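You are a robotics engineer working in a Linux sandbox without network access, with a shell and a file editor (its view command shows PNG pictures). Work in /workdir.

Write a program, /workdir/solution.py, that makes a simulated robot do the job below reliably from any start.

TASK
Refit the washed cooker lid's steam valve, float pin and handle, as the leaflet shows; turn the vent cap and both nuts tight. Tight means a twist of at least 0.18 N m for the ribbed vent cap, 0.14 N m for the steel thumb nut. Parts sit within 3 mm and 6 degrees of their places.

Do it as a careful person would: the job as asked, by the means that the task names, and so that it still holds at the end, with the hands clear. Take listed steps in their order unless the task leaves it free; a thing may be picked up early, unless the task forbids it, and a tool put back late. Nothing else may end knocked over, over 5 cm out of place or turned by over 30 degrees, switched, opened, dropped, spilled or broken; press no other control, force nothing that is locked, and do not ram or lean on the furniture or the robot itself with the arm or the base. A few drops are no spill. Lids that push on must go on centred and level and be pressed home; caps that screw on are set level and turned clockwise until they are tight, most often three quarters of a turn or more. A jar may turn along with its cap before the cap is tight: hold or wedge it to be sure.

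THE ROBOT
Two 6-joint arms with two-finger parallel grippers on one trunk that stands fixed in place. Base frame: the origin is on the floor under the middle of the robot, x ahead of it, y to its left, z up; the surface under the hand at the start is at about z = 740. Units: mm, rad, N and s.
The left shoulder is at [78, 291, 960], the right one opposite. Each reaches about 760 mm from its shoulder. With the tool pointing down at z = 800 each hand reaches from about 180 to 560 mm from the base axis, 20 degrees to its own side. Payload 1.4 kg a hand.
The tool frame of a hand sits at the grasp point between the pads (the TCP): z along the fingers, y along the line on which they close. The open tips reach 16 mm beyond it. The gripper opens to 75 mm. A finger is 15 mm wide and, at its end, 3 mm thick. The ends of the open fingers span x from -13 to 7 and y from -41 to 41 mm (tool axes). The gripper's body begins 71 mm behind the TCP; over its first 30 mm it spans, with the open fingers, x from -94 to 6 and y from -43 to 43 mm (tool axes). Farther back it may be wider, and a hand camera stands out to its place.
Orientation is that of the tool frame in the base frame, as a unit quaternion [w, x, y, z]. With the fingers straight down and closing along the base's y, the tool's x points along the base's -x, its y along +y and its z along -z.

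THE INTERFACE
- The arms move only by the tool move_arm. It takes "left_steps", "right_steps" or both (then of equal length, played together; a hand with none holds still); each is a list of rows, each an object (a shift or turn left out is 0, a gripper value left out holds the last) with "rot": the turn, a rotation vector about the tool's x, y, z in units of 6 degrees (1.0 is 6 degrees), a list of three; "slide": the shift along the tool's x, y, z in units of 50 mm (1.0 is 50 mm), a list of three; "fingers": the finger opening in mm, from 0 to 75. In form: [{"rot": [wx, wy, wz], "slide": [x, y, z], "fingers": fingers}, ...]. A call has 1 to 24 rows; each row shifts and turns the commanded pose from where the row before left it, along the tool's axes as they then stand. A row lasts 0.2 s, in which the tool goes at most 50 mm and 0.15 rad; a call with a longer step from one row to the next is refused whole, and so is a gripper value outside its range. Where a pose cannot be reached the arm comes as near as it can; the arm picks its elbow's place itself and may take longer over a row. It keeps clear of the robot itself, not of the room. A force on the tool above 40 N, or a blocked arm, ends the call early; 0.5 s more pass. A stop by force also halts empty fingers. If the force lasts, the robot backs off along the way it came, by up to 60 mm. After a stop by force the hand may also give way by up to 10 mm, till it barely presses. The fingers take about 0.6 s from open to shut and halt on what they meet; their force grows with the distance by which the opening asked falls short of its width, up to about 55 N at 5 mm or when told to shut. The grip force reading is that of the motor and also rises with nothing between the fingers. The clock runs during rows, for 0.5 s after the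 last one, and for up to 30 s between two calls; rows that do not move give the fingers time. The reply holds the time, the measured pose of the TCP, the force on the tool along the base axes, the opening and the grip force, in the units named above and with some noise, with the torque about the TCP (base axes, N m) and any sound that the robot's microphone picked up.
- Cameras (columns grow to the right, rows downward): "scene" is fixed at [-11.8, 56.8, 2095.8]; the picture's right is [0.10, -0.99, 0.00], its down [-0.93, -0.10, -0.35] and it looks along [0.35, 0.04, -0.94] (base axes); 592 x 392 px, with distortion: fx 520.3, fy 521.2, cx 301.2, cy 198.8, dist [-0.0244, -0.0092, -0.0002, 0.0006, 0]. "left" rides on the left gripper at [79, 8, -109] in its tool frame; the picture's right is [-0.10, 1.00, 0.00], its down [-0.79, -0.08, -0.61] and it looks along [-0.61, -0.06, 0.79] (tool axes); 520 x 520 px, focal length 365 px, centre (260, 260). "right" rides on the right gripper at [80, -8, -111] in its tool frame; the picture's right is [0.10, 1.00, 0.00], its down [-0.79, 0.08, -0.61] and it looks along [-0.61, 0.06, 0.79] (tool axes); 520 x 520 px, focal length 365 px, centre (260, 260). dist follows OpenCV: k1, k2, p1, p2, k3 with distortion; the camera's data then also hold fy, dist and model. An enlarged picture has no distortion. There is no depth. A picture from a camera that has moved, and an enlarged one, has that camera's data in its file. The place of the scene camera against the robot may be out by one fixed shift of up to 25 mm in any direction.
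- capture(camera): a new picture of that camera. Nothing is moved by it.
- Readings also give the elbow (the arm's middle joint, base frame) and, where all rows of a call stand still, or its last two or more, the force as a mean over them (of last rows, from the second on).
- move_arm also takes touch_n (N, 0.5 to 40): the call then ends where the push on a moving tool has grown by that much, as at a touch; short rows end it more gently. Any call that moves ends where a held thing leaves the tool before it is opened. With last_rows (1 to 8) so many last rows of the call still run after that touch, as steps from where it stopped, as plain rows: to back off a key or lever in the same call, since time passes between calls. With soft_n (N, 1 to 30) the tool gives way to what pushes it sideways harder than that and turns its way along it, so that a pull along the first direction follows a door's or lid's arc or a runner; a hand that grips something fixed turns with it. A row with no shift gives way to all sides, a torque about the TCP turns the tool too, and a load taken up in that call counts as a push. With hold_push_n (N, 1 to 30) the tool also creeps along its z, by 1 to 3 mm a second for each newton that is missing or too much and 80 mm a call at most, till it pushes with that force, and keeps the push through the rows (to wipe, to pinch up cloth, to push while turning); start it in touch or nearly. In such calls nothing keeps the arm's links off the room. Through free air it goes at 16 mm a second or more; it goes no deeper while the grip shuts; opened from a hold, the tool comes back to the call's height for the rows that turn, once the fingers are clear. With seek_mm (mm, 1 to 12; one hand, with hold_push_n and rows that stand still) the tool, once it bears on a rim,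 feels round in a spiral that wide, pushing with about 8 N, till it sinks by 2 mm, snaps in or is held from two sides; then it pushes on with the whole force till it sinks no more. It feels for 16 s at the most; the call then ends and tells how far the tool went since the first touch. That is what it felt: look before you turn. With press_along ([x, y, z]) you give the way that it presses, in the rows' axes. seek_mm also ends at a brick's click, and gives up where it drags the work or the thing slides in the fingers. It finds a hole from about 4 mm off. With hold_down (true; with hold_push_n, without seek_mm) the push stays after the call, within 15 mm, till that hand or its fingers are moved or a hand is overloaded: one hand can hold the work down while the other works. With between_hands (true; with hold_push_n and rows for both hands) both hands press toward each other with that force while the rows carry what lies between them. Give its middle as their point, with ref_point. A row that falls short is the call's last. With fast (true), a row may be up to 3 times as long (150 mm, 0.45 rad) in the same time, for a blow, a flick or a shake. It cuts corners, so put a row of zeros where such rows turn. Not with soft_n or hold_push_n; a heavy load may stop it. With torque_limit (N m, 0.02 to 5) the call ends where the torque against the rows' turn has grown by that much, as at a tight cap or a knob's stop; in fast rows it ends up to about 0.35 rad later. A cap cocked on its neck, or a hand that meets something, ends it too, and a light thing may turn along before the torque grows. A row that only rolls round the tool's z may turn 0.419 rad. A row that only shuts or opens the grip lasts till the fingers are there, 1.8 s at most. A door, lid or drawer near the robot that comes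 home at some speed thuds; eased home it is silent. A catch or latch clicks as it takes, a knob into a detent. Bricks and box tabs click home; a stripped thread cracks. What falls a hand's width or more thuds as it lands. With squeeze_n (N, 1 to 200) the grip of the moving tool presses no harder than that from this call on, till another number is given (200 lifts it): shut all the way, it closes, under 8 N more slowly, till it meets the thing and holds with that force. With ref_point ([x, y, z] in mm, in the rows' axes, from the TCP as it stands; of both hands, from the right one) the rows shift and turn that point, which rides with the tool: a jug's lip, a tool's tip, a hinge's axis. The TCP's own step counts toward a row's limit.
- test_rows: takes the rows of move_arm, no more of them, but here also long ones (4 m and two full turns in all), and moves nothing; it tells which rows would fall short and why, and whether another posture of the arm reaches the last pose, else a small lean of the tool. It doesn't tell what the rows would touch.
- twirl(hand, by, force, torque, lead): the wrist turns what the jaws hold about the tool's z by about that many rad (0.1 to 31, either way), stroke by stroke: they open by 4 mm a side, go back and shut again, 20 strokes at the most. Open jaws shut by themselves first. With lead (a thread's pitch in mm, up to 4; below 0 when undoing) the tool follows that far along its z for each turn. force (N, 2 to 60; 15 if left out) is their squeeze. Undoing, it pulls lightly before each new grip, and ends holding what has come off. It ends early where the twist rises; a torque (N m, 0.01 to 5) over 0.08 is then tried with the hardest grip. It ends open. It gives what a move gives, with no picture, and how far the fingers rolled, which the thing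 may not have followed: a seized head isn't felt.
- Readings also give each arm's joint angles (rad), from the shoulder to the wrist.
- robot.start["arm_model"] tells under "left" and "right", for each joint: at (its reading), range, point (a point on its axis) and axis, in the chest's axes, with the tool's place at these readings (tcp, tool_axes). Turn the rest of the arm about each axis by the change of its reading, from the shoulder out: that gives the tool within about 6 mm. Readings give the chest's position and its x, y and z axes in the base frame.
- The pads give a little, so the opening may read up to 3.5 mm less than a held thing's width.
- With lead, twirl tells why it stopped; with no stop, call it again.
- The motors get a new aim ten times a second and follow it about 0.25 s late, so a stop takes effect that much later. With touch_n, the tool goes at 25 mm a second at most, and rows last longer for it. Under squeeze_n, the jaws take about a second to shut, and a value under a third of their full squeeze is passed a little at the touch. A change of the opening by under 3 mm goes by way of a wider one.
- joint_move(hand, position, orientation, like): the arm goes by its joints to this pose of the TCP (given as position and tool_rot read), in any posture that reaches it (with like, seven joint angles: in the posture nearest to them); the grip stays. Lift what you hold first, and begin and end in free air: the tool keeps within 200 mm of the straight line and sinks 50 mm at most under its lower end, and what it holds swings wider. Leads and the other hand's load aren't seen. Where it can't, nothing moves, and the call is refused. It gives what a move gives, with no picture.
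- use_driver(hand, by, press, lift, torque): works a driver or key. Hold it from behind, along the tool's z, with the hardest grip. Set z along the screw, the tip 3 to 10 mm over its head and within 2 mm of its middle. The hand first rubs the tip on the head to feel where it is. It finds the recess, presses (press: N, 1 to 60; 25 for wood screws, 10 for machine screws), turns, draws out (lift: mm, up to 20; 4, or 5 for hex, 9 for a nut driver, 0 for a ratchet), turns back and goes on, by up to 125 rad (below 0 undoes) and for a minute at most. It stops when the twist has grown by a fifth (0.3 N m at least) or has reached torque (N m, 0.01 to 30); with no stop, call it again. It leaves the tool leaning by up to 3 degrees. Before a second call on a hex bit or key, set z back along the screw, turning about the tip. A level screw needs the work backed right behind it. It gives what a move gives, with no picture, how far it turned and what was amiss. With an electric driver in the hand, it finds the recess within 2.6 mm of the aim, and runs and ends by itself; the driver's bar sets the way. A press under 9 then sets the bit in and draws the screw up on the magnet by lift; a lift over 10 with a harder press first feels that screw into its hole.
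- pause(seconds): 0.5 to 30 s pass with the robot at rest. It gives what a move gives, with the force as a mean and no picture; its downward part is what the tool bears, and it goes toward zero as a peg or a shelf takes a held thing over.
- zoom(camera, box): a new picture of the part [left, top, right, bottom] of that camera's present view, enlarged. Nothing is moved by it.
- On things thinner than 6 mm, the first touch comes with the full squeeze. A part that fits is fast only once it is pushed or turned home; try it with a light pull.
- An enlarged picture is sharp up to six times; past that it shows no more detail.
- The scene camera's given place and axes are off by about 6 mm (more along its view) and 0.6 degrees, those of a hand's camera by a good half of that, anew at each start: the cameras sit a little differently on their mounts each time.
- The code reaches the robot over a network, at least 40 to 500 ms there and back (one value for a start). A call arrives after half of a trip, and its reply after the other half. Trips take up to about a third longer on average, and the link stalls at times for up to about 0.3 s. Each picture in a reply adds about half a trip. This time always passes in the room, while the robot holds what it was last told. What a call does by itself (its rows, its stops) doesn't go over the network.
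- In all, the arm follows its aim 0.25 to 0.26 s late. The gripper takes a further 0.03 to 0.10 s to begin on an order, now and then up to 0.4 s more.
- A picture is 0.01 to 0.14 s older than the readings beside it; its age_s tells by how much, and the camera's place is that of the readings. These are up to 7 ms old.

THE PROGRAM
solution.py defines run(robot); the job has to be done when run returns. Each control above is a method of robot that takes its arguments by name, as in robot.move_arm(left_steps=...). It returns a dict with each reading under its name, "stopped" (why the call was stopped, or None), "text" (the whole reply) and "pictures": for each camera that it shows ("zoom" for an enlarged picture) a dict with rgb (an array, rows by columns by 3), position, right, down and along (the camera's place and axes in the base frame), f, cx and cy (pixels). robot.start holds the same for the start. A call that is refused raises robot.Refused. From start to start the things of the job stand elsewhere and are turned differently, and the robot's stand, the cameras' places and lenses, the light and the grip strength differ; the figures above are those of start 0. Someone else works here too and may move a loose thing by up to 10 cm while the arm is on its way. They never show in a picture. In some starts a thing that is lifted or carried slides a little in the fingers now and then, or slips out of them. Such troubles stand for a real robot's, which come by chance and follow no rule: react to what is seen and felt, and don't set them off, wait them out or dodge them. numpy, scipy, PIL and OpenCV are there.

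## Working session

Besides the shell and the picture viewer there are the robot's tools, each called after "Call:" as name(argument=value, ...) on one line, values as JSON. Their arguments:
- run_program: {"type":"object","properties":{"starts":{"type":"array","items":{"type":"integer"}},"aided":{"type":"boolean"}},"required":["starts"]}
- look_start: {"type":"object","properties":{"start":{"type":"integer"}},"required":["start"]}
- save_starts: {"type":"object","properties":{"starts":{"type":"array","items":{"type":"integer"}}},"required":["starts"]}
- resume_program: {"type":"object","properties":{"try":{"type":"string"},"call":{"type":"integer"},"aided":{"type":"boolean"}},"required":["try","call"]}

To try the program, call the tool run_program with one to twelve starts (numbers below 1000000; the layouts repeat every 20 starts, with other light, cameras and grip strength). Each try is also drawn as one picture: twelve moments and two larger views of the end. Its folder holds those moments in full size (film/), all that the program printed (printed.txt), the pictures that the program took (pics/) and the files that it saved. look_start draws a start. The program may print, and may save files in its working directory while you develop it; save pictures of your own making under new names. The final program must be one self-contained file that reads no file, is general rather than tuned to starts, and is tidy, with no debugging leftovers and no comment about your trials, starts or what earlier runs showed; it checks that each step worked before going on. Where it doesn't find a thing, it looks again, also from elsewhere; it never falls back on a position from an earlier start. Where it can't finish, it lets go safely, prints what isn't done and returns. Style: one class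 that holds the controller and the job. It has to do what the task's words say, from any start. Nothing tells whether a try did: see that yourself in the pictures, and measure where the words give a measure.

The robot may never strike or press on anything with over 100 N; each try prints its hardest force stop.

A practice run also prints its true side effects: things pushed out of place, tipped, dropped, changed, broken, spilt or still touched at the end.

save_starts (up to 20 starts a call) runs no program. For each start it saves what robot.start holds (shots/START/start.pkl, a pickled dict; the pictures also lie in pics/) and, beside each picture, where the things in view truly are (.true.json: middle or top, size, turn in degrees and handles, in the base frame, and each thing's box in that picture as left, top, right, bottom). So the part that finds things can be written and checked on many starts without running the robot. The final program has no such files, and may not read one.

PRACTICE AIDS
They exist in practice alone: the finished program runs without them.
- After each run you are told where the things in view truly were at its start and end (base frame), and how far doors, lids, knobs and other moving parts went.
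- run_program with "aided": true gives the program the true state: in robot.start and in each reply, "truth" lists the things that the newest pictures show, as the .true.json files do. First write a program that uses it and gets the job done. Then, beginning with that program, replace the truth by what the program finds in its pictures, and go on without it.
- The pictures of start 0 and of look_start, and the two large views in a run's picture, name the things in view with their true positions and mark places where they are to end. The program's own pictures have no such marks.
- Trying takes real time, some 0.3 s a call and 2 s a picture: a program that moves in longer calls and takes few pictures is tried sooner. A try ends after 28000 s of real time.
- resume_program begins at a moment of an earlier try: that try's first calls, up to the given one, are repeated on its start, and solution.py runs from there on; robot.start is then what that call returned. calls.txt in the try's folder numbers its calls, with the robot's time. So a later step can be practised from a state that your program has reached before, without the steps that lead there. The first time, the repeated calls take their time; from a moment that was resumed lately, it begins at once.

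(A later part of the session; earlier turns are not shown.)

```bash
cd /workdir; cat src/60_hand.py src/90_tail.py
```

```text
    # Picking up and putting down.

    def log(self, *words):
        pass

    def screens(self, but):
        """The figures that may hide something on the lid."""
        return [(part.shape, part.pose) for part in self.parts if part is not but and self.on_seat(part)]

    @staticmethod
    def align(part, pose, near):
        """The likeness of a part's pose that is nearest to another pose of it."""
        if not part.round:
            poses = pose @ part.likenesses
            return poses[norm(offset(near, poses)[:, :3], axis=1).argmin()]
        if part.shape.ball:
            return frame(near[:3, :3], pose[:3, 3])
        axis = np.cross(near[:3, Z], pose[:3, Z])
        turn = unit(axis) * np.arctan2(norm(axis), near[:3, Z] @ pose[:3, Z])
        return nudge(near, np.r_[turn, pose[:3, 3] - near[:3, 3]])

    def sight(self, arm, part, pose, spread):
        """Where the hand's camera sees a part that should be near this pose."""
        view = self.look(arm, apply(pose, part.middle)[0], part.span + 3 * spread[3])
        fit = self.locate(view, part.shape, [pose], spread, 4, self.screens(part) + [(LID, self.lid)], 4 * spread[3])
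        self.log('  sight', part.name, round(fit.score, 2), offset(pose, self.align(part, fit.pose, pose)) / self.spread(1, 1))
        return self.align(part, self.levelled(fit.pose), pose) if fit.score > 0.55 * part.clarity else None

    def pick(self, part):
        """Takes the part up, and returns the move that it is taken for."""
        for _ in range(3):
            move, planned = self.plan(part), part.pose
            arm = move.arm
            self.log('PLAN', part.name, arm.name, round(move.value, 2), 'final' if move.final else 'relay', move.width, move.gap)
            self.call_on(arm)
            self.travel(arm, self.backed(planned @ move.grasp, 50), move.width + 2 * move.gap)
            part.pose = self.sight(arm, part, planned, self.spread(4, 5))
            if part.pose is None:
                self.lose(part, planned, 'is not where it was')
            if norm(offset(planned, part.pose) / self.spread(7, 7)) < 1:
                break
        self.steer(arm, self.backed(part.pose @ move.grasp, 25), 2, 3, 2)
        part.pose = self.sight(arm, part, part.pose, self.spread(2, 2))
        if part.pose is None:
            self.lose(part, planned, 'is not where it was')
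        self.steer(arm, self.backed(part.pose @ move.grasp, 8), 1.5, 2, 2)
        self.steer(arm, part.pose @ move.grasp, 1.2, 1.2)
        hold = inv(self.tool(arm)) @ part.pose
        self.clamp(arm, part, move.width)
        arm.held, arm.hold, part.pose = part, shift(0, -(hold @ move.grasp)[Y, 3], 0) @ hold, None
        self.glide(arm, shift(0, 0, 35) @ self.tool(arm))
        self.check_hold(arm)
        return move

    def clamp(self, arm, part, width):
        self.grip(arm, 0, rest=0, squeeze_n=200)
        self.log('  clamp', arm.opening, self.reply[f'{arm.name}_finger_force'])
        if abs(arm.opening + 1 - width) > 4:
            raise Setback(f'the fingers missed the {part.name}')

    def check_hold(self, arm, view=None):
        """Measures how the part sits in the fingers."""
        part = arm.held
        view = view or self.look(arm, apply(self.tool(arm) @ arm.hold, part.middle)[0], part.span)
        inner = Record(**{**vars(view), 'pose': inv(view.tool) @ view.pose, 'mask': None if part.round else view.mask})
        screens = [(finger_screen(arm.opening), np.eye(4))]
        fit = self.locate(inner, part.shape, [arm.hold], self.spread((1.5, 3, 1.5), (2.5, 1.5, 2.5)), 5, screens)
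        if fit.score < 0.7 * part.clarity:
            wider = self.locate(inner, part.shape, [arm.hold], self.spread((3, 15, 3), (6, 1.5, 6)), 30, screens, keep=4)
            fit = wider if wider.score > fit.score + 0.05 else fit
        self.log('  hold', part.name, round(fit.score, 2), offset(arm.hold, self.align(part, fit.pose, arm.hold)) / self.spread(1, 1), fit.pose[:3, 3])
        if fit.score < 0.42 * part.clarity or arm.opening < 4:
            raise Setback(f'the {part.name} is not to be seen in the fingers')
        arm.hold = self.align(part, fit.pose, arm.hold)

    def handiest(self, arm, poses, costs):
        """That one of these poses to which the hand can best bring what it holds."""
        ratings = self.ratings(arm, arm.held, poses @ inv(arm.hold), np.array(arm.opening), 4.5, -2.5) - costs
        if not np.isfinite(ratings.max()):
            raise Setback(f'the {arm.held.name} sits badly in the fingers')
        return poses[ratings.argmax()]

    def let_go(self, arm):
        """Opens the fingers a little and draws them back and up."""
        arm.held = arm.hold = None
        self.grip(arm, arm.opening + 10)
        self.glide(arm, self.backed(self.tool(arm), 22), rest=0)
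        self.glide(arm, shift(0, 0, 35) @ self.tool(arm), pace=12)

    def set_down(self, arm, poses, costs):
        """Lays the held part down in one of these poses, to be looked for there."""
        self.travel(arm, shift(0, 0, 30) @ self.handiest(arm, poses, costs) @ inv(arm.hold))
        with suppress(Setback):
            self.check_hold(arm)
        goal = self.handiest(arm, poses, costs) @ inv(arm.hold)
        if norm(offset(self.tool(arm), goal) / self.spread(12, 45)) > 1:
            self.travel(arm, shift(0, 0, 30) @ goal)
        self.steer(arm, shift(0, 0, 7) @ goal, 4, 1.5, 2)
        self.glide(arm, shift(0, 0, -1.5) @ goal, pace=3)
        self.lost_at = goal[:3, 3]
        self.let_go(arm)

    # Seating.

    def misplacement(self, part, pose, lid=None):
        """The turn and shift of a part from its seat."""
        seat = self.align(part, (self.lid if lid is None else lid) @ part.seat, pose)
        return offset(seat, pose)

    def on_seat(self, part):
        """Whether the part is known to sit in its place, or on its thread if it is not tight yet."""
        if part.pose is None:
            return False
        miss = self.misplacement(part, part.pose)
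        allowed = part.rest + 2.5 if part.twist and not part.tight else 2.2
        return norm(miss[:3]) < 5 * DEG and norm(miss[3:5]) < 2.5 and abs(miss[5]) < allowed

    def sight_seat(self, arm, lid):
        """Measures the held part and the lid from one standpoint; returns the lid's pose as seen from there."""
        part = arm.held
        held, seat = apply(self.tool(arm) @ arm.hold, part.middle)[0], (lid @ part.seat)[:3, 3]
        views = [self.look(arm), self.look(arm, (held + seat) / 2, part.span + norm(held - seat))]
        self.check_hold(arm, views[1])
        return self.fit_lid(views, lid, self.screens(part) + [(part.shape, views[1].tool @ arm.hold)])

    def fit_lid(self, views, lid, screens):
        """The lid's pose in a whole view and a close one; where they show too little of it, the pose given."""
        spread = self.spread(0.4, 2.5)
        first = self.refine([(views[0], LID)], lid, self.lid, spread, screens)
        fit = self.refine([(view, LID) for view in views], first.pose, self.lid, spread, screens, (6, 4, 3, 2, 2))
        self.log('  lid', round(first.score, 2), round(fit.score, 2), offset(self.lid, fit.pose) / self.spread(1, 1))
        return fit.pose if fit.score > 0.3 else lid

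    def insert(self, arm):
        """Steers the held part over its seat by sight and lowers it, anew until it is seen to go in."""
        part, lid = arm.held, self.lid
        attitude = self.handiest(arm, *self.seatings(part))[:3, :3]

        def over(height):
            return shift(0, 0, height) @ lid @ frame(attitude, part.seat[:3, 3]) @ inv(arm.hold)

        self.travel(arm, over(part.top + 22))
        lid = self.sight_seat(arm, lid)
        if self.leeway(arm, over(0)) < -0.03 or self.clearance(over(part.rest)[None], arm.opening, part)[0] < -2.5:
            attitude = self.handiest(arm, *self.seatings(part))[:3, :3]
            self.travel(arm, over(part.top + 22))
        self.steer(arm, over(part.top + 12), 2, 3, 2)
        for _ in range(3):
            for _ in range(3):
                self.steer(arm, over(part.top + 5), 0.7, 2)
                lid = self.sight_seat(arm, lid)
                miss = offset(over(0) @ arm.hold, self.tool(arm) @ arm.hold)
                self.log('  miss', miss / self.spread(1, 1))
                if norm(miss[3:5]) < 1.2 and norm(miss[:3]) < 1.5 * DEG:
                    break
            if part.top > part.mouth:
                self.steer(arm, over(part.mouth + 4), 0.8, 2, 3)
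            self.glide(arm, over(part.mouth - 7), pace=3)
            aside = np.zeros(2)
            for radius in (0, 2.0, 3.2):
                if radius:
                    self.rub(arm, shift(*aside, 0) @ over(part.mouth - 8), radius)
                lid = self.sight_seat(arm, lid)
                seen = self.tool(arm) @ arm.hold
                height = (apply(seen, part.points) - apply(self.align(part, lid @ part.seat, seen), part.points))[:, Z].max()
                self.log('PECK', part.name, radius, round(height - part.mouth, 1), self.misplacement(part, seen, lid) / self.spread(1, 1), self.reply[f'{arm.name}_contact_force'])
                miss = self.misplacement(part, seen, lid)[3:5]
                if height < part.mouth - 2.5 and norm(miss) < 4:
                    self.glide(arm, over(part.rest - 2), pace=4)
                    self.let_go(arm)
                    return
                aside -= 0.6 * np.clip(miss, -3, 3)
            self.glide(arm, shift(0, 0, part.top - height + 8) @ self.tool(arm))
        raise Setback(f'the {part.name} will not go in')

    def rub(self, arm, goal, radius):
        """Leads the tool round the goal in a spiral, out to this radius and back."""
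        angles = np.arange(47) * 30 * DEG
        radii = np.interp(angles, (0, 5 * np.pi, 7 * np.pi, angles[-1]), (0.5, radius, radius, 0))
        self.follow(arm, shift(radii * np.cos(angles), radii * np.sin(angles), 0) @ goal)

    def inspect(self, part):
        """Measures a part against the lid, from further standpoints as long as it does not seem seated."""
        arm, seat, earlier = self.worker, self.lid @ part.seat, []
        middle, part.pose = apply(seat, part.middle)[0], None
        for _ in range(3):
            headings, tilts = self.random.uniform((-70, -10), (70, 45), (300, 2)).T * DEG
            poses = self.vantages(arm, middle, 215, headings, tilts)
            costs = np.abs(tilts - 15 * DEG) + 0.5 * norm(offset(self.tool(arm), poses)[:, :3], axis=1)
            for pose in earlier:
                costs += 4 * np.maximum(0.6 - norm(offset(pose, poses)[:, :3], axis=1), 0)
            for shape, at in self.screens(part):
                eyes = apply(inv(at) @ poses @ arm.mount, (0, 0, 0))[:, 0]
                costs += 0.7 * self.hidden(shape, np.repeat(apply(inv(at), middle), len(eyes), axis=0), eyes)
            costs += 100 * ((self.leeway(arm, poses) < 0.05) | (self.clearance(poses, OPEN) < 20))
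            earlier.append(poses[costs.argmin()])
            self.travel(arm, earlier[-1], OPEN)
            views = [self.look(arm), self.look(arm, middle, part.span + 25)]
            lid = self.fit_lid(views, self.lid, self.screens(part) + [(part.shape, seat)])
            seen = lid @ inv(self.lid)
            screens = [(shape, seen @ at) for shape, at in self.screens(part)] + [(LID, lid)]
            guesses = [shift(0, 0, height) @ seen @ seat for height in {0, part.rest, part.mouth}]
            fit = self.locate(views[1], part.shape, guesses, self.spread(4, (1.5, 1.5, 4)), 4, screens, keep=3)
            ray = unit(middle - views[1].pose[:3, 3])
            depth_error = np.clip(self.misplacement(part, fit.pose, lid)[3:5] @ ray[:2] / (ray[:2] @ ray[:2]), -2, 2)
            self.log('INSPECT', part.name, round(fit.score, 2), round(fit.marks), self.misplacement(part, shift(*-depth_error * ray) @ fit.pose, lid) / self.spread(1, 1), round(depth_error, 1))
            if fit.score > 0.55 * part.clarity and self.misplacement(part, fit.pose, lid)[5] > -4:
                part.pose = inv(seen) @ shift(*-depth_error * ray) @ fit.pose
            if self.on_seat(part):
                return
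        if part.pose is None:
            self.lose(part, seat, 'is not to be seen on the lid')
        raise Setback(f'the {part.name} is not in its place')

    # Screwing.

    def plan_stroke(self, part):
        """The hand, its grasp and the turns of the part, clockwise, that make the best stroke."""
        headings, options = turns(Z, 180, -180, -7.5), []
        tools = self.lid @ part.seat @ headings @ part.grasps[:, None]
        for arm in self.arms:
            able = np.isfinite(self.ratings(arm, part, tools, part.widths[:, None], 6)) & (self.leeway(arm, tools) > 0.03)
            runs = np.zeros(able.shape, int)
            for k in range(1, len(headings)):
                runs[:, k] = (runs[:, k - 1] + 1) * able[:, k]
            values = np.where(runs > 4, 1.5 * np.log(runs + 0.1) + part.merits[:, None], -np.inf)
            grasp, last = np.unravel_index(values.argmax(), values.shape)
            options.append((values.max(), arm, grasp, headings[last + 1 - runs[grasp, last]:last + 1]))
        value, arm, grasp, stroke = max(options, key=lambda option: option[0])
        if not np.isfinite(value):
            raise Setback(f'no hand can turn the {part.name}')
        self.log('STROKE', arm.name, len(stroke) * 7.5 - 7.5, 'tilt', round(180 - lean(part.grasps[grasp]) / DEG), inv(part.grasps[grasp])[:3, 3])
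        return arm, part.grasps[grasp], part.widths[grasp], stroke

    def screw(self, part):
        """Turns the cap or a nut stroke by stroke; once it resists, short slow turns try how tight it is."""
        arm, grasp, width, stroke = self.plan_stroke(part)
        half = len(stroke) // 2
        trial = stroke[half] @ turns(Z, 0, -9, -2)
        place = shift(*part.pose[:3, 3])

        def twist():
            return self.reply[f'{arm.name}_moment'][Z]

        self.call_on(arm)
        self.travel(arm, self.backed(place @ stroke[half] @ grasp, 50), width + 13)
        self.follow(arm, self.backed(place @ trial @ grasp, 50), rest=3)
        idle, firm, turned, heading = twist(), 0, 0, half
        self.steer(arm, self.backed(place @ stroke[half] @ grasp, 25), 2, 3, 2)
        place = self.sight_axis(arm, part, place)
        self.steer(arm, self.backed(place @ stroke[half] @ grasp, 8), 1.5, 2, 2)
        while turned < (1.5 * part.turns + 1) * 360:
            path = trial if firm else stroke[heading:]
            self.steer(arm, place @ path[0] @ grasp, 1.2, 1.2, 3)
            self.clamp(arm, part, width)
            options = {'rest': 3} if firm else {'torque_limit': 1.5 * part.twist}
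            stopped = self.follow(arm, shift(0, 0, -1) @ place @ path[1:] @ grasp, **options)
            firm = firm + 1 if stopped or twist() - idle > 1.25 * part.twist else 0
            reached = norm(offset(self.tool(arm), place @ stroke @ grasp)[:, :3], axis=1).argmin()
            turned += max(7.5 * (reached - heading), 30)
            self.log('TURN', part.name, turned, 'firm', firm, bool(stopped), 'twist', round(twist(), 2), round(idle, 2), place[:3, 3] - (self.lid @ part.seat)[:3, 3], self.reply[f'{arm.name}_contact_force'])
            if firm >= (3 if twist() - idle > 2 * part.twist else 5):
                part.tight = True
                self.let_go(arm)
                return
            heading = half if firm else 0
            self.grip(arm, width + 13, rest=0)
            way = np.linspace(reached, heading, abs(reached - heading) + 1).round().astype(int)
            lifts = np.minimum(3 * np.arange(1, len(way) + 1), 8)
            self.follow(arm, shift(0, 0, lifts) @ place @ stroke[way] @ grasp, rest=2)
            place = self.sight_axis(arm, part, place)
        raise Setback(f'the {part.name} turns without getting tight')

    def sight_axis(self, arm, part, place):
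        """Where the part on its thread is seen to be now."""
        seen = self.sight(arm, part, place, self.spread(1, 1.5))
        if seen is None:
            raise Setback(f'the {part.name} is not to be seen on its thread')
        return shift(*seen[:3, 3])

    # The job.

    def prepare(self):
        for arm in self.arms[::-1]:
            if not arm.calibrated:
                self.calibrate(arm)
                arm.calibrated = True
        self.centre_on_robot()
        if self.missing():
            self.search()
        left, right = self.parts[-2:]
        if left.pose[Y, 3] < right.pose[Y, 3] and not (self.on_seat(left) or self.on_seat(right)):
            left.pose, right.pose = right.pose, left.pose

    def advance(self, part):
        """Takes the part a step further: onto its seat, to a better place for that, or tight."""
        self.current, part.tight = part, False
        if self.on_seat(part):
            self.screw(part)
        else:
            move = self.pick(part)
            if not move.final:
                return self.set_down(move.arm, move.end.poses, move.end.costs)
            self.insert(move.arm)
        self.inspect(part)

    def free_hand(self):
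        """Takes the working hand off the work; what it still holds is set down."""
        arm = self.worker
        part, tool = arm.held, self.tool(arm)
        if part is not None and arm.opening > 4:
            self.glide(arm, shift(0, 0, 35) @ tool)
            attitudes = [pose for pose in part.attitudes[::1 if part.round else 5] if not 10 * DEG < lean(pose) < 45 * DEG]
            spots = self.free_spots(part, 2)
            stops = [self.landings(part, attitude, spot) for spot in spots for attitude in attitudes]
            stops += [(self.resting(part, tool @ arm.hold[None], *spot), [5]) for spot in spots]
            poses, costs = (np.concatenate(column) for column in zip(*stops))
            return self.set_down(arm, poses, costs + lean(poses))
        if part is not None:
            arm.held, arm.hold, self.lost_at = None, None, tool[:3, 3]
        if tool[Z, 3] < PLATE_Z + 80:
            self.let_go(arm)

    def recover(self):
        """Frees the hand after a setback, and looks whether a part that it left at its seat sits there."""
        arm, part = self.worker, self.current
        at_seat = part is not None and norm((self.tool(arm) - self.lid @ part.seat)[:2, 3]) < 25
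        slipped = arm.held is not None and arm.opening <= 4
        self.free_hand()
        if at_seat and (slipped or self.on_seat(part)):
            self.inspect(part)

    def unfinished(self):
        return [part for part in self.parts if not self.on_seat(part) or part.twist and not part.tight]

    def run(self):
        troubled, setbacks = False, 0
        for _ in range(70):
            try:
                if troubled:
                    troubled = False
                    self.recover()
                self.prepare()
                if not self.unfinished():
                    break
                self.advance(self.unfinished()[0])
            except (Setback, self.robot.Refused) as trouble:
                print(f'Setback: {trouble}')
                self.log('SETBACK', trouble)
                troubled, setbacks = True, setbacks + 1
                if setbacks > 24:
                    break
        self.stand_down()
        for part in self.unfinished():
            print(f'Not done: the {part.name}')

    def stand_down(self):
        """Lets go of anything still held and takes both hands clear."""
        for step in (self.free_hand, *[lambda arm=arm: self.park(arm) for arm in self.arms]):
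            try:
                step()
            except (Setback, self.robot.Refused) as trouble:
                print(f'Setback: {trouble}')

def run(robot):
    LidFitter(robot).run()
```

```bash
cd /workdir; cat dev/lg.sh; cat dev/pl2.py; cat dev/devmix.py; ls runs | tail -15; for s in 60 64 68 73 67 78 72 74 75; do echo == $s; grep -h -E "SETBACK|END" runs/035_start$s/log.txt | cut -c1-170; done
```

```text
#!/bin/bash
# lg.sh RUN_startN from to [exclude regex]: log lines between two call numbers
awk -v a=$2 -v b=$3 '{n=substr($1,2)+0} n>=a&&n<=b' /workdir/runs/$1/log.txt | grep -v "${4:-steer\|  kind}" | sed 's/\[\([0-9]*\) [0-9]*s\]/\1/; s/| \[.*//; s/  */ /g' | cut -c1-${W:-150}
# pl2.py N.. : planner with the poses found in run 031 where they agree with the truth
import sys,pickle,time,glob;sys.path.insert(0,'/workdir/dev');sys.path.insert(0,'/workdir')
from core import *
import core,truthinit
np.set_printoptions(precision=2,suppress=True,linewidth=200)
def ht(T): return f"h{np.arctan2(-T[0,1],T[1,1])/DEG:.0f} t{np.arctan2(np.cross(T[:3,1],[0,0,1])@T[:3,2],-T[2,2])/DEG:.0f}"+(f" c{np.arcsin(T[2,1])/DEG:.0f}" if abs(T[2,1])>.1 else '')
def setup(n):
    s=LidFitter(Record(start=pickle.load(open(f'/workdir/shots/{n}/start.pkl','rb'))));s.lid=shift(*truthinit.LIDS[n],PLATE_Z);truthinit.init(s,vars(core),n)
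    for p in s.parts:
        c=apply(p.pose,p.middle)[0];g=s.ground_under(c[None])[0];p.pose=shift(0,0,max(0,g-apply(p.pose,p.points)[:,2].min()))@p.pose
    for d in glob.glob('/workdir/runs/03[1-9]_start*'):
        if int(d.split('start')[1])%20!=n: continue
        for f in glob.glob(d+'/state_*.pkl'):
            st=pickle.load(open(f,'rb'))
            if st['tag'] not in('found','sealing ring'): continue
            for p in s.parts:
                for q in st['parts']:
                    if q['pose'] is None or q['name'].split()[-1]!=p.kind: continue
                    e=apply(p.pose,p.middle)[0]-apply(q['pose'],p.middle)[0]
                    if norm(e[:2])<28 and abs(e[2])<3 and abs(lean(q['pose'])-lean(p.pose))<(.6 if p.kind in('ring','cap','body') else .2): p.pose=shift(*e[:2],0)@q['pose']
    return s
def story(s,p,show=False):
    o=[]
    for k in range(5):
        try: m=s.plan(p)
        except Setback as e: o.append(f'FAIL@{p.pose[:3,3].round()} l{lean(p.pose)/DEG:.0f} ax{p.pose[:3,2].round(1)}');break
        G=m.grasp;L=[l for l in p.likenesses if np.abs(p.grasps-inv(l)@G).max(axis=(1,2)).min()<1e-6][0];g=inv(L)@G
        r=s.ratings(m.arm,p,m.end.poses@g,np.array(m.width),4)-m.end.costs;E=m.end.poses[r.argmax()]
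        if show or m.value<-1.8 or not m.final or o: o.append(f"{m.arm.name[0]} {m.value:.1f} w{m.width:.0f}+{m.gap} {ht(p.pose@m.grasp)}>{ht(E@g)}"+('' if m.final else f" @{E[0,3]:.0f},{E[1,3]:.0f},{lean(E)/DEG:.0f}"))
        if m.final: break
        p.pose=m.end.poses[len(p.leans)//2]
    p.pose=s.lid@p.seat
    if p.twist:
        s.log=lambda *a:o.append(f'stroke {a[1][0]} {a[2]} t{a[4]}') if a[2]<100 else 0
        try: s.plan_stroke(p)
        except Setback: o.append('NOSTROKE')
    return o
if __name__=='__main__':
  for n in map(int,sys.argv[1:]):
    s=setup(n);out=[];t0=time.time()
    for p in s.parts:
        o=story(s,p)
        if o: out.append(p.name.split()[-1]+': '+' / '.join(o))
    print(n,f'{time.time()-t0:.0f}s',' | '.join(out),flush=True)
# dev-only mixin: logging, pictures with overlays, checkpoints
import pickle,time,os,json,numpy as np,cv2
np.set_printoptions(precision=2,suppress=True,linewidth=220)
class Count:
    def __init__(s,robot,owner): s._r=robot;s._o=owner;s.start=robot.start;s.Refused=robot.Refused;s.n=0
    def __getattr__(s,k):
        f=getattr(s._r,k)
        def g(**a):
            r=f(**a);s.n+=1
            if r.get('truth'): s._o.truth=r['truth']
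            if k not in('zoom','capture'):
                h=a.get('hand') or ('left' if 'left_steps' in a else 'right')
                if r.get('stopped') or 'sound' in r['text'].lower() or 'hear' in r['text'].lower() or k=='twirl': s._o.log('  CALL',k,'stopped:',r.get('stopped'),r.get(h+'_joint angles'),r.get(h+'_position'),r.get(h+'_contact_force'),'|',[l for l in r['text'].split('\n') if not l.startswith(('left_','right_','chest','clock'))])
            return r
        return g
def make(Base,mod):
  class Dev(Base):
    def __init__(s,robot):
        s.f=open('log.txt','a');s.t0=time.time();s.truth=s.truth0=robot.start.get('truth');s.views=[];s.step='';s.last=None
        os.makedirs('v',exist_ok=True)
        c=Count(robot,s)
        if 'left' not in c.start.get('pictures',{}) or 'right' not in c.start['pictures']: c.start=dict(c.start,pictures=pickle.load(open('/workdir/shots/0/start.pkl','rb'))['pictures'])
        super().__init__(c)
    def log(s,*a): print(f'[{s.robot.n if hasattr(s,"robot") else 0} {time.time()-s.t0:.0f}s]',*a,file=s.f,flush=True)
    def look(s,arm,point=None,span=0.):
        s.flush();v=super().look(arm,point,span);v.id=s.robot.n;v.arm=arm.name;v.fits=[];v.lid=s.lid;v.point=point;v.step=s.step;v.read=arm.read;v.mount=arm.mount;v.reply={k:x for k,x in s.reply.items() if k.startswith(arm.name)};s.last=v;return v
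    def flush(s):
        v=s.last
        if v is not None:
            d={k:x for k,x in vars(v).items() if k not in('maps','mask','rgb')};d['png']=cv2.imencode('.png',v.rgb)[1]
            pickle.dump(d,open(f'v/{v.id:04d}.pkl','wb'))
        s.last=None
    def refine(s,sights,pose,guess,spread,screens=(),*a,**k):
        r=super().refine(sights,pose,guess,spread,screens,*a,**k)
        for v,shape in sights:
            if hasattr(v,'fits'):
                name='lid' if shape is mod['LID'] else next((p.name for p in s.parts if p.shape is shape),'other')
                v.fits.append(dict(name=name,pose=r.pose,score=r.score,spots=s.edge_marks(v,shape,r.pose,5,screens)[1].astype(np.float32)))
        return r
    def save_state(s,tag='',**extra):
        s.take(s.robot.pause(seconds=0.5))
        st=dict(lid=s.lid,arms=s.arms,worker=s.worker and s.worker.name,lost_at=s.lost_at,parts=[{k:x for k,x in vars(p).items() if k in('name','pose','tight')} for p in s.parts],n=s.robot.n,truth0=s.truth0,tag=tag,extra=extra)
        pickle.dump(st,open(f'state_{s.robot.n}_{s.reply["clock"]:.1f}.pkl','wb'));s.log('STATE',s.robot.n,tag)
    def resume(s):
        import glob,re
        s.n=int(re.search(r'start(\d+)',os.getcwd())[1]);s.tag=None;c=s.reply['clock']
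        if c<1: return False
        F=glob.glob(f'/workdir/runs/*_start{s.n}/state_*_*.pkl');path=min(F,key=lambda f:abs(float(f[:-4].split('_')[-1])-c))
        s.log('RESUME',path,c)
        st=pickle.load(open(path,'rb'));s.tag=st['tag'];s.extra=st['extra'];s.lid=st['lid'];s.arms=[type(a)(**{**vars(a),**vars(b)}) for a,b in zip(s.arms,st['arms'])];s.robot.n=st['n'];s.truth0=st['truth0']
        for p,d in zip(s.parts,st['parts']):
            for k,x in d.items():
                if k in('pose','tight'): setattr(p,k,x)
        s.worker=next((a for a in s.arms if a.name==st.get('worker')),None);s.lost_at=st.get('lost_at')
        for a in s.arms:
            if a.held is not None: a.held=next(p for p in s.parts if p.name==a.held.name)
        return True
  return Dev
034_start7
034_start8
034_start9
035_start60
035_start64
035_start67
035_start68
035_start69
035_start71
035_start72
035_start73
035_start74
035_start75
035_start77
035_start78
== 60
[398 1350s] SETBACK the float pin is not where it was
[670 2248s] SETBACK the left hand falls short of its goal
[974 3148s] END [] cpu 216
== 64
[276 955s] SETBACK the valve ball sits badly in the fingers
[311 1046s] SETBACK the valve ball sits badly in the fingers
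[344 1119s] SETBACK the valve ball sits badly in the fingers
[376 1187s] SETBACK the valve ball sits badly in the fingers
[408 1261s] SETBACK the valve ball sits badly in the fingers
[440 1332s] SETBACK the valve ball sits badly in the fingers
[1041 3152s] SETBACK the left hand falls short of its goal
[1298 3724s] SETBACK the right hand falls short of its goal
[1519 4350s] END [] cpu 260
== 68
[1045 3020s] SETBACK the fingers missed the right nut
[1053 3043s] SETBACK the right nut is not where it was
[1243 3562s] SETBACK the right hand falls short of its goal
[1368 3929s] END [] cpu 278
== 73
[365 1175s] SETBACK the right hand falls short of its goal
[420 1335s] SETBACK the right hand falls short of its goal
[950 2975s] END [] cpu 180
== 67
[542 1529s] SETBACK the left nut is not to be seen on its thread
[616 1758s] SETBACK the left hand falls short of its goal
[644 1816s] SETBACK the left nut is not to be seen on its thread
[922 2689s] END [] cpu 161
== 78
[219 805s] SETBACK the valve ball lies where no hand can take it
[1140 4158s] END [] cpu 663
== 72
[848 2525s] END [] cpu 163
== 74
[890 2791s] END [] cpu 212
== 75
[919 2975s] END [] cpu 211
```

```bash
cd /workdir; W=170 dev/lg.sh 035_start60 640 700 "  kind"; echo; W=170 dev/lg.sh 035_start73 335 430 "  kind"
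```

```text
640 TURN left nut 1627.5 firm 0 False twist 0.01 0.01 [-1.99 0.3 3.12] [4.3, -2.2, 0.4]
644 sight left nut 0.51 [ 0.33 0.44 0. -0.35 -0.28 -0.89]
646 steer [-0.09 -0.3 -0.02 1.23 -1.76 2.71] sag [-0.18 -2.92 2.84 -2.63 1.33 0.44]
647 steer [ 0.11 0.38 -0.25 -1.86 -0.22 -1.96] sag [ 0.76 -1.78 -0.36 0.57 1.59 1.28]
648 steer [-0.2 -0.7 -0.05 2.33 -1.64 4.34] sag [ 1.41 -1.33 1.94 0.22 1.22 0.07]
649 clamp 20.0 55.0
651 TURN left nut 1845.0 firm 0 False twist 0.02 0.01 [-2.34 0.02 2.23] [-6.7, 2.5, -2.8]
655 sight left nut 0.54 [ 0.32 0.32 0. -0.45 -0.68 -0.48]
657 steer [-0.17 -0.21 -0.01 0.98 -1.57 2.64] sag [ 2.06 -3.03 -1.26 0.83 2.04 0.5 ]
658 steer [ 0.09 0.18 0.04 -0.02 0.45 -1.36] sag [ 2.68 -2.29 -4.46 4.03 1.55 1.03]
659 steer [-0.07 0.21 -0.01 -1.43 0.62 -3.27] sag [ 2.39 -0.02 -6.67 5.36 1.59 1.05]
660 clamp 20.0 55.2
662 TURN left nut 2062.5 firm 0 False twist 0.02 0.01 [-2.78 -0.66 1.75] [1.8, -0.4, -0.4]
666 sight left nut 0.53 [ 0.13 0.49 0. 0.47 0.54 -0.34]
668 steer [-0.24 0.03 0.03 0.65 -0.14 1.73] sag [ 2.1 -2.23 -3.47 2.16 0.58 0.57]
669 steer [ 0.23 -0.47 0.17 2.03 0.66 1.71] sag [ 1.42 -1.69 -6.67 4.78 -0.98 -0.1 ]
670 steer [-0.12 0.68 -0.39 -2.87 0.36 -5.96] sag [ 1.22 -1.44 -9.87 5.84 1.8 1.24]
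670 SETBACK the left hand falls short of its goal
678 lid 0.9 0.88 [ 0.18 -0.33 0.67 0.25 1.06 -0.54]
678 INSPECT left nut 0.58 186 [ 0.17 0.04 0. -0.21 -0.19 0.77] -2.0
679 STATE 679 left nut
679 cpu 190
679 STROKE left 217.5 tilt 15 [ 3.72 0. 21.14]
685 steer [-0.1 0.26 -0.15 0.43 -0.67 -0.84] sag [0. 0. 0. 0. 0. 0.]
686 sight left nut 0.51 [ 0.02 -0.2 0. -2.41 0.79 0.38]
688 steer [ 0.02 -0.12 -0.01 -0.14 -0.03 -0.29] sag [-0.15 3.2 -3.2 2.93 -1.69 -0.79]
690 steer [ 0.03 -0.13 -0.09 0.17 -0.23 0.02] sag [ 0.09 2.26 -0.9 0.84 -1.18 -0.76]
691 clamp 20.1 54.9
692 TURN left nut 105.0 firm 0 False twist 0.09 0.05 [-2.61 0.6 1.15] [-3.6, 1.1, -0.5]
696 sight left nut 0.51 [ 0.35 0.01 0. 1.08 -0.85 -0.24]
698 steer [-0.17 -0.21 -0.01 1.74 -1.07 4.3 ] sag [ 0.4 1.93 -0.27 -0.17 -0.7 -1.23]
699 steer [-0.08 -0.27 0.03 1.38 -0.51 0.01] sag [ 0.4 3.64 -3.47 3.03 -1.12 -1.33]
700 steer [ 0.01 0.12 -0.01 -1.12 0.38 2.58] sag [ 0.4 4.52 -5.27 2.07 -0.82 -1.06]

335 steer [-0.18 0.22 -0.23 -0.04 -0.39 -1.65] sag [0. 0. 0. 0. 0. 0.]
336 sight vent cap 0.8 [-0.01 -0. 0. 0.71 0.66 -0.73]
338 steer [ 0.16 -0.3 0.22 -0.22 0.79 1.04] sag [ 0.09 1.91 -1.64 1.78 1.26 1.1 ]
340 steer [-0.14 0.14 0.05 -1.02 0.04 -1.53] sag [ 0.55 0.14 1.05 -1.42 0.72 0.19]
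341 steer [-0.08 -0.1 0.06 0.39 0.74 1.2 ] sag [ 1.08 0.76 1.84 -1.45 1.05 0.11]
342 steer [ 0.22 0.09 0.18 -0.08 0.98 -0.45] sag [ 1.61 0.78 -0.16 0.21 1.78 -0.33]
343 clamp 50.4 59.9
344 TURN vent cap 60.0 firm 0 False twist 0.03 0.03 [0.66 0.57 3.22] [-4.0, -4.7, 0.3]
348 sight vent cap 0.8 [0.14 0.21 0. 4.65 1.62 0.93]
350 steer [-0.37 0.94 -0.27 -2.75 -2.33 -2.25] sag [ 1.62 1.55 -0.66 -0.4 -0.28 -0.24]
351 steer [ 0.6 -1.32 0.15 4.53 1.66 8.2 ] sag [ 0.89 1.74 1.55 2.8 -0.41 1.22]
352 steer [ 0.04 0.2 0.02 -0.72 -0.58 -2.07] sag [ 0.89 1.74 1.55 2.8 -0.41 1.22]
353 clamp 49.9 59.3
355 TURN vent cap 187.5 firm 0 False twist 0.07 0.03 [5.3 2.19 4.15] [-4.0, -3.8, 0.3]
359 moving [ 2.03 1.31 -1.54]
361 sight vent cap 0.64 [-0.26 0.8 0. 4.48 0.97 0.37]
363 steer [ 0.17 -0.52 -0.21 5.1 1.3 6.86] sag [ 0.5 0.69 4.75 -0.2 -1.37 0.83]
364 steer [ 0.27 -0.7 0.07 5.9 1.8 5.04] sag [ 0.5 0.69 4.75 -0.2 -1.37 0.83]
365 steer [ 0.25 -0.65 -0.11 5.78 2.43 9.91] sag [ 0.5 0.69 4.75 -0.2 -1.37 0.83]
365 SETBACK the right hand falls short of its goal
373 lid 0.84 0.88 [ 0.16 -0.02 -0.17 3.76 1.95 1.32]
373 INSPECT vent cap 0.8 248 [-0.1 -0.14 -0. 0.13 -0.05 3.31] 0.2
374 STATE 374 vent cap
374 cpu 121
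374 STROKE right 127.5 tilt 40 [14.71 0. 19.92]
380 steer [-0.24 0.23 -0.02 1.42 -1.65 -1.46] sag [0. 0. 0. 0. 0. 0.]
381 steer [-0.15 -0.03 -0.12 0.19 -0.47 -0.14] sag [-1.56 2.77 -3.2 2.99 -0.52 -1.49]
382 sight vent cap 0.77 [ 0.11 0.08 0. -0.39 0.23 -1.06]
384 steer [-0.12 -0.11 0.18 -0.74 1.2 -0.34] sag [-1.52 2.98 -3.54 3.54 0.8 -1.49]
386 steer [-0.03 0.02 0.17 0.06 0.87 0.93] sag [-0.19 3.08 -3.04 2.69 1.72 -2.15]
387 clamp 49.8 60.0
388 TURN vent cap 60.0 firm 0 False twist 0.07 0.05 [-0.26 0.2 2.24] [3.3, 2.1, 2.1]
392 sight vent cap 0.78 [0.05 0.28 0. 4.15 1.14 0.56]
394 steer [-0.03 0.11 -0.07 0.16 -0.88 1.16] sag [ 0.23 3.28 -5.18 4.86 1.31 -2.81]
395 clamp 49.7 59.6
397 TURN vent cap 187.5 firm 0 False twist 0.03 0.05 [3.89 1.33 2.8 ] [-4.8, -4.3, 0.0]
401 moving [-1.51 0.21 -1.6 ]
403 sight vent cap 0.82 [0.13 0.28 0. 4.03 2.07 0.2 ]
405 steer [-0.36 0.8 -0.05 -2.35 0.6 -3.08] sag [-0.44 3.98 -8.38 8.06 1.12 -3.04]
406 steer [ 0.33 -0.34 0.13 1.75 1.52 5.19] sag [ 0.72 7.18 -11.58 11.26 1.48 -1.24]
407 steer [ 0.05 -0.22 -0.34 2.13 0.81 1.82] sag [ 0.79 10.38 -14.78 14.46 0.2 -1.89]
408 clamp 50.7 59.9
410 TURN vent cap 315.0 firm 0 False twist 0.07 0.05 [7.93 3.4 3. ] [8.8, 8.1, 1.1]
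414 moving [3.53 1.99 1.03]
416 sight vent cap 0.65 [0.17 0.77 0. 3.82 0.64 0.58]
418 steer [ 0.35 -0.39 -0.11 5.06 2.26 6.52] sag [ 0.85 13.58 -17.98 17.66 1.15 1.06]
419 steer [ 0.06 -0.11 0.04 4.62 1.63 3.97] sag [ 0.85 13.58 -17.98 17.66 1.15 1.06]
420 steer [ 0.15 -0.16 -0.22 4.53 1.7 5.8 ] sag [ 0.85 13.58 -17.98 17.66 1.15 1.06]
420 SETBACK the right hand falls short of its goal
428 lid 0.84 0.89 [ 0.22 -0.01 -0.1 1.73 2.41 0.98]
428 INSPECT vent cap 0.76 244 [-0.08 0.29 0. 0.03 -0. 1.27] -0.1
429 STATE 429 vent cap
429 cpu 125
429 STROKE right 127.5 tilt 40 [14.71 0. 19.92]
```

```bash
cd /workdir; W=170 dev/lg.sh 035_start64 235 480 "  kind\|  lid"
```

```text
235 steer [-0.02 -0.29 0.06 0.64 1.14 3.36] sag [-0.45 -1.08 0.54 -1.61 -1.15 1.8 ]
236 steer [ 0.03 -0.06 0.13 -0.81 0.79 -1.09] sag [ 0.23 -2.12 -1.9 0.17 -0.29 1.18]
237 steer [-0.2 -0.23 -0.13 0.97 0.46 2.77] sag [ 0.85 -2.53 0.99 -2.78 -0.5 1.04]
238 steer [ 0.07 -0.26 -0.14 1.04 0.72 0.96] sag [ 1.47 -2.65 -2.21 0.42 1.92 0.47]
240 hold valve body 0.76 [ 0.02 0. -0.03 0.26 0.02 -0.34] [19.91 0.23 25.99]
240 miss [-0.18 0.22 0.16 -1.89 -0.05 20. ]
243 hold valve body 0.68 [ 0.04 0. -0.05 -0.24 -0.06 0.34] [19.67 0.17 26.33]
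243 PECK valve body 0 -3.2 [-0.17 -0.06 -0. 0.17 0.15 12.74] [-2.5, -0.5, 0.1]
252 INSPECT valve body 0.72 261 [-0.02 -0.04 -0. -0.09 0.12 0.44] 1.7
253 STATE 253 valve ball
253 cpu 101
253 PLAN valve ball left -1.78 final 16 7
260 sight valve ball 0.61 [ 0. 0. 0. -6.01 -2.91 9.12]
260 PLAN valve ball left -1.78 final 16 7
264 sight valve ball 0.69 [0. 0. 0. 0.04 0.22 0.72]
266 steer [-0.16 0.11 -0.06 -0.49 -0.57 1.98] sag [ 1.24 1.11 2.31 -6.43 0.83 1.3 ]
267 sight valve ball 0.67 [ 0. 0. 0. 0.11 -0.74 1.06]
269 steer [ 0.09 0.2 0.01 -0.01 0.49 0.37] sag [ 1.24 0.25 0.69 -3.23 -0.01 0.97]
271 steer [-0.32 0.11 -0.02 -1.88 -1.16 -0.32] sag [ 1.24 2.01 -2.51 -0.03 1.06 0.9 ]
272 steer [-0.16 0.3 -0.08 -1.54 -0.39 1.38] sag [ 0.99 -0.88 0.69 -1.81 -0.83 0.67]
273 steer [-0.08 0.05 -0.06 -0.03 0.14 0.18] sag [ 0.73 -2.2 0.92 1.36 -1.28 -0.12]
274 clamp 14.1 54.1
276 hold valve ball 0.55 [ 0. 0. 0. -0.68 -0.25 -2.65] [ 3.16 -0.23 11.22]
276 SETBACK the valve ball sits badly in the fingers
282 hold valve ball 0.57 [ 0. 0. 0. 0.58 -0.21 -0.89] [ 3.74 -0.45 10.33]
284 steer [-0.11 -0.05 -0.08 -0.09 0.35 -0.07] sag [ 0.48 -1.59 -0.61 2.63 -1.76 -0.76]
293 FOUND valve ball [358.23 2.64 748. ] 0.0
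293 searched
294 STATE 294 valve ball
294 cpu 111
294 PLAN valve ball right -1.6 final 16 7
301 sight valve ball 0.84 [ 0. 0. 0. -1.39 -0.78 0.31]
303 steer [ 0.05 0.39 0.28 -1.18 -0.52 -1.27] sag [ 1.86 -2.03 -3.8 -0.5 3.25 1.05]
304 sight valve ball 0.84 [ 0. 0. 0. -0.16 0.5 0.14]
306 steer [-0.08 0.33 -0.07 -0.97 -0.42 -1.42] sag [ 1.8 -1.65 -1.96 -1.05 1.28 -1.23]
308 steer [-0.35 0.1 -0. 0.36 -0.46 -0.97] sag [ 1.67 -0.09 -2.11 -0.45 -0.04 -1.05]
309 clamp 13.8 53.9
311 hold valve ball 0.69 [ 0. 0. 0. -0.89 0.34 -1.06] [ 3.14 0.3 13.88]
311 SETBACK the valve ball sits badly in the fingers
316 hold valve ball 0.66 [ 0. 0. 0. -0.16 0.04 0.22] [ 2.98 0.34 14.1 ]
318 steer [ 0.04 0.15 -0.41 1.02 -1.62 -0.54] sag [ 1.59 3.11 -5.31 2.75 1.13 -0.99]
327 FOUND valve ball [354.21 -3.16 748. ] 0.0
327 searched
328 STATE 328 valve ball
328 cpu 119
328 PLAN valve ball right -1.6 final 16 7
332 sight valve ball 0.84 [0. 0. 0. 4.54 3.33 0.18]
334 steer [-0.02 0.12 -0.12 0.06 -1.06 0.45] sag [-0.59 3.23 -4.45 2.32 0.13 -0.43]
335 sight valve ball 0.84 [0. 0. 0. 0.52 0.11 0.17]
337 steer [ 0.02 0.01 -0.13 0.27 -0.44 -0.62] sag [-1.5 2.3 -3.15 2.63 -0.36 -0.57]
339 steer [ 0.07 -0.09 -0.08 1.91 1.13 1.63] sag [-2.07 2.35 -2.24 1.63 -0.54 -0.25]
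340 steer [ 0.07 -0.08 0.15 0.87 1.35 0.82] sag [-2.58 4.75 -5.44 4.83 -0.41 -0.19]
341 steer [ 0.13 -0.32 -0.24 -0.54 0.01 -0.1 ] sag [-2.18 6.51 -8.64 7.42 -0.3 -0.82]
342 clamp 14.1 54.1
344 hold valve ball 0.67 [ 0. 0. 0. -0.37 0.37 0.43] [ 3.91 0.36 14.59]
344 SETBACK the valve ball sits badly in the fingers
349 hold valve ball 0.66 [ 0. 0. 0. -0.04 0.01 0.06] [ 3.86 0.38 14.65]
351 steer [ 0.33 -0.1 -0.02 1.12 0.41 0.81] sag [-1.77 3.31 -5.44 4.22 0.38 1.39]
360 FOUND valve ball [362.22 0.5 748. ] 0.0
360 searched
361 STATE 361 valve ball
361 cpu 126
361 PLAN valve ball right -1.6 final 16 7
365 sight valve ball 0.86 [ 0. 0. 0. -2.57 -0.35 0.08]
367 steer [ 0.1 0.18 0. -0.56 -0.2 -0.96] sag [-2.58 2.2 -5.21 2.99 -0.65 0.61]
368 sight valve ball 0.84 [0. 0. 0. 0.4 0.01 0.12]
370 steer [ 0.24 -0.14 0.07 0.95 0.53 0.16] sag [-2.81 2.02 -3.18 1.5 -2.01 0.2 ]
372 steer [ 0.32 -0.35 0.04 1.18 0.56 0.4 ] sag [-3.15 1.63 -3.21 0.08 -2.38 -0.65]
373 steer [ 0.02 0.02 -0.12 -0.52 0.22 0.82] sag [-3.44 -0.59 -0.47 -3.12 -2.15 -1.14]
374 clamp 13.9 53.9
376 hold valve ball 0.62 [ 0. 0. 0. -0.73 0.39 0.14] [ 3.58 0.41 13.35]
376 SETBACK the valve ball sits badly in the fingers
381 hold valve ball 0.62 [ 0. 0. 0. 0.08 -0.03 -0.12] [ 3.66 0.38 13.23]
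383 steer [-0.29 0.14 0.12 -0.72 0.09 -0.97] sag [-3.2 -1.61 0.21 -2.78 -2.52 -0.11]
393 FOUND valve ball [363.26 0.96 748. ] 0.0
393 searched
394 STATE 394 valve ball
394 cpu 140
394 PLAN valve ball right -1.6 final 16 7
398 sight valve ball 0.86 [ 0. 0. 0. -2.58 -0.79 0.28]
400 steer [-0.02 0.13 -0.11 -1.16 -0.37 -1.44] sag [-2.38 0.94 -2.66 -0.37 -1.77 -0.03]
401 sight valve ball 0.87 [ 0. 0. 0. 0.5 0.3 -0.01]
403 steer [ 0.17 -0.04 -0.04 -0.34 0.43 -0.02] sag [-2.18 0.29 0.54 -2.81 -2.41 0.89]
405 steer [ 0.13 0.07 -0.02 -0.31 0.7 0.2 ] sag [-1.98 -1.04 2.9 -4.89 -3.1 1.31]
406 clamp 14.1 54.0
408 hold valve ball 0.61 [ 0. 0. 0. -0.92 0.35 0.71] [ 2.82 0.38 14.48]
408 SETBACK the valve ball sits badly in the fingers
414 hold valve ball 0.63 [ 0. 0. 0. 0.19 -0.05 -0.28] [ 3.01 0.33 14.2 ]
416 steer [-0.18 -0.07 0.19 -0.75 -0.87 -0.08] sag [-1.72 -1.01 2.41 -4.76 -4.1 1.57]
425 FOUND valve ball [361.05 1.12 748. ] 0.0
425 searched
426 STATE 426 valve ball
426 cpu 147
426 PLAN valve ball right -1.6 final 16 7
430 sight valve ball 0.88 [ 0. 0. 0. -3.46 0.27 0.15]
432 steer [-0.21 0.19 0.45 -1.43 1.38 -0.4 ] sag [-1.2 -2.64 5.61 -6.08 -2.77 0.88]
433 sight valve ball 0.81 [ 0. 0. 0. 3.03 -2.24 0.17]
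435 steer [-0.26 0.16 -0.27 -0.31 -0.74 0.69] sag [ 0.84 0.38 2.41 -2.88 -2.56 -0.2 ]
437 steer [ 0.12 -0.04 0.39 0.8 0.04 -0.02] sag [ 0.52 1.23 0.22 0.32 -2.25 1.35]
438 clamp 13.9 54.1
440 hold valve ball 0.62 [ 0. 0. 0. 0.26 0.42 -0.83] [ 3.63 0.4 13.12]
440 SETBACK the valve ball sits badly in the fingers
445 hold valve ball 0.6 [ 0. 0. 0. -0.82 -0.18 1.1 ] [ 2.81 0.22 14.22]
447 steer [ 0.03 0.01 -0.15 1.07 -0.51 0.67] sag [ 0.3 1.43 -0.4 -0.08 -2.31 -1.58]
456 FOUND valve ball [ 361.57 -139.69 748. ] 0.0
456 searched
457 STATE 457 valve ball
457 cpu 156
457 PLAN valve ball right -1.6 final 16 7
461 sight valve ball 0.75 [ 0. 0. 0. -0.3 1.95 -1.21]
463 steer [ 0.12 -0.1 0.1 0.3 0.56 0.77] sag [-0.92 1.67 -2.14 1.38 -2.53 -1.76]
464 sight valve ball 0.67 [ 0. 0. 0. 0.12 -0.36 0.09]
466 steer [ 0.19 -0.2 0.11 1.36 0.96 1.06] sag [-0.82 0.8 -2.29 1.37 -3.21 -2. ]
467 steer [-0.04 0.01 -0.39 -1.05 -1.24 0.42] sag [-1. 0.39 -3.52 1.19 -4.13 -2.51]
469 steer [-0.03 -0.03 0.26 0.71 0.51 0.63] sag [-1.17 -1.83 -1.21 1.26 -2.51 -0.5 ]
470 clamp 14.0 54.5
472 hold valve ball 0.67 [ 0. 0. 0. -0.35 0.22 0.75] [ 2.58 0.23 14.7 ]
477 hold valve ball 0.63 [ 0. 0. 0. 0.16 0.05 -0.33] [ 2.73 0.29 14.37]
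479 steer [-0.1 -0.05 -0.09 -0.24 0.93 -3.59] sag [-1.21 -2.07 -2.77 3.01 -3.31 -2.23]
480 steer [-0.1 -0.05 -0.09 -0.31 0.9 -1.59] sag [-0.22 0.11 -1.26 -0.19 -1.59 -1.73]
```

```bash
cd /workdir; cat dev/vj.py; python3 dev/vj.py 035_start73 330 430
```

```text
# vj.py RUN from to: joint readings, force at each saved view
import sys,glob,pickle,numpy as np
np.set_printoptions(precision=2,suppress=True,linewidth=200)
for f in sorted(glob.glob(f'/workdir/runs/{sys.argv[1]}/v/*.pkl')):
    i=int(f[-8:-4])
    if int(sys.argv[2])<=i<=int(sys.argv[3]):
        d=pickle.load(open(f,'rb'));a=d['arm'];print(i,a[0],d['step'],d['joints'],d['tool'][:3,3].round(0),d['reply'][a+'_contact_force'])
336 r vent cap screw [0.55 0.76 1.44 0.15 1.55 0.1 ] [539.  -2. 841.] [1.0, 0.5, 0.2]
348 r vent cap screw [ 0.42  1.19  0.64  0.96  0.86 -1.12] [544.  -0. 818.] [-6.8, -2.8, -0.7]
361 r vent cap screw [ 0.42  1.24  0.54  1.02  0.86 -1.12] [548.   1. 822.] [-7.0, -2.6, -0.9]
372 r vent cap inspect [ 0.48  1.02  0.64  1.06  1.27 -0.56] [534. -29. 893.] [4.9, 3.1, 0.9]
373 r vent cap inspect [ 0.48  1.02  0.64  1.06  1.27 -0.56] [534. -29. 893.] [4.9, 3.1, 0.9]
382 r vent cap screw [0.55 0.76 1.43 0.15 1.55 0.1 ] [539.  -2. 839.] [-2.6, -0.8, 1.0]
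392 r vent cap screw [ 0.42  1.16  0.69  0.94  0.86 -1.12] [542.  -2. 822.] [-2.8, -1.7, 0.2]
403 r vent cap screw [ 0.42  1.23  0.58  1.    0.86 -1.12] [547.  -2. 818.] [-6.9, -2.0, -1.4]
416 r vent cap screw [ 0.42  1.25  0.52  1.03  0.86 -1.13] [550.   1. 824.] [-8.3, -2.7, -0.7]
427 r vent cap inspect [ 0.42  0.99  0.7   1.04  1.1  -0.85] [541. -39. 894.] [-0.6, -0.5, 0.2]
428 r vent cap inspect [ 0.42  0.99  0.7   1.04  1.1  -0.85] [541. -39. 894.] [-0.6, -0.5, 0.2]
```

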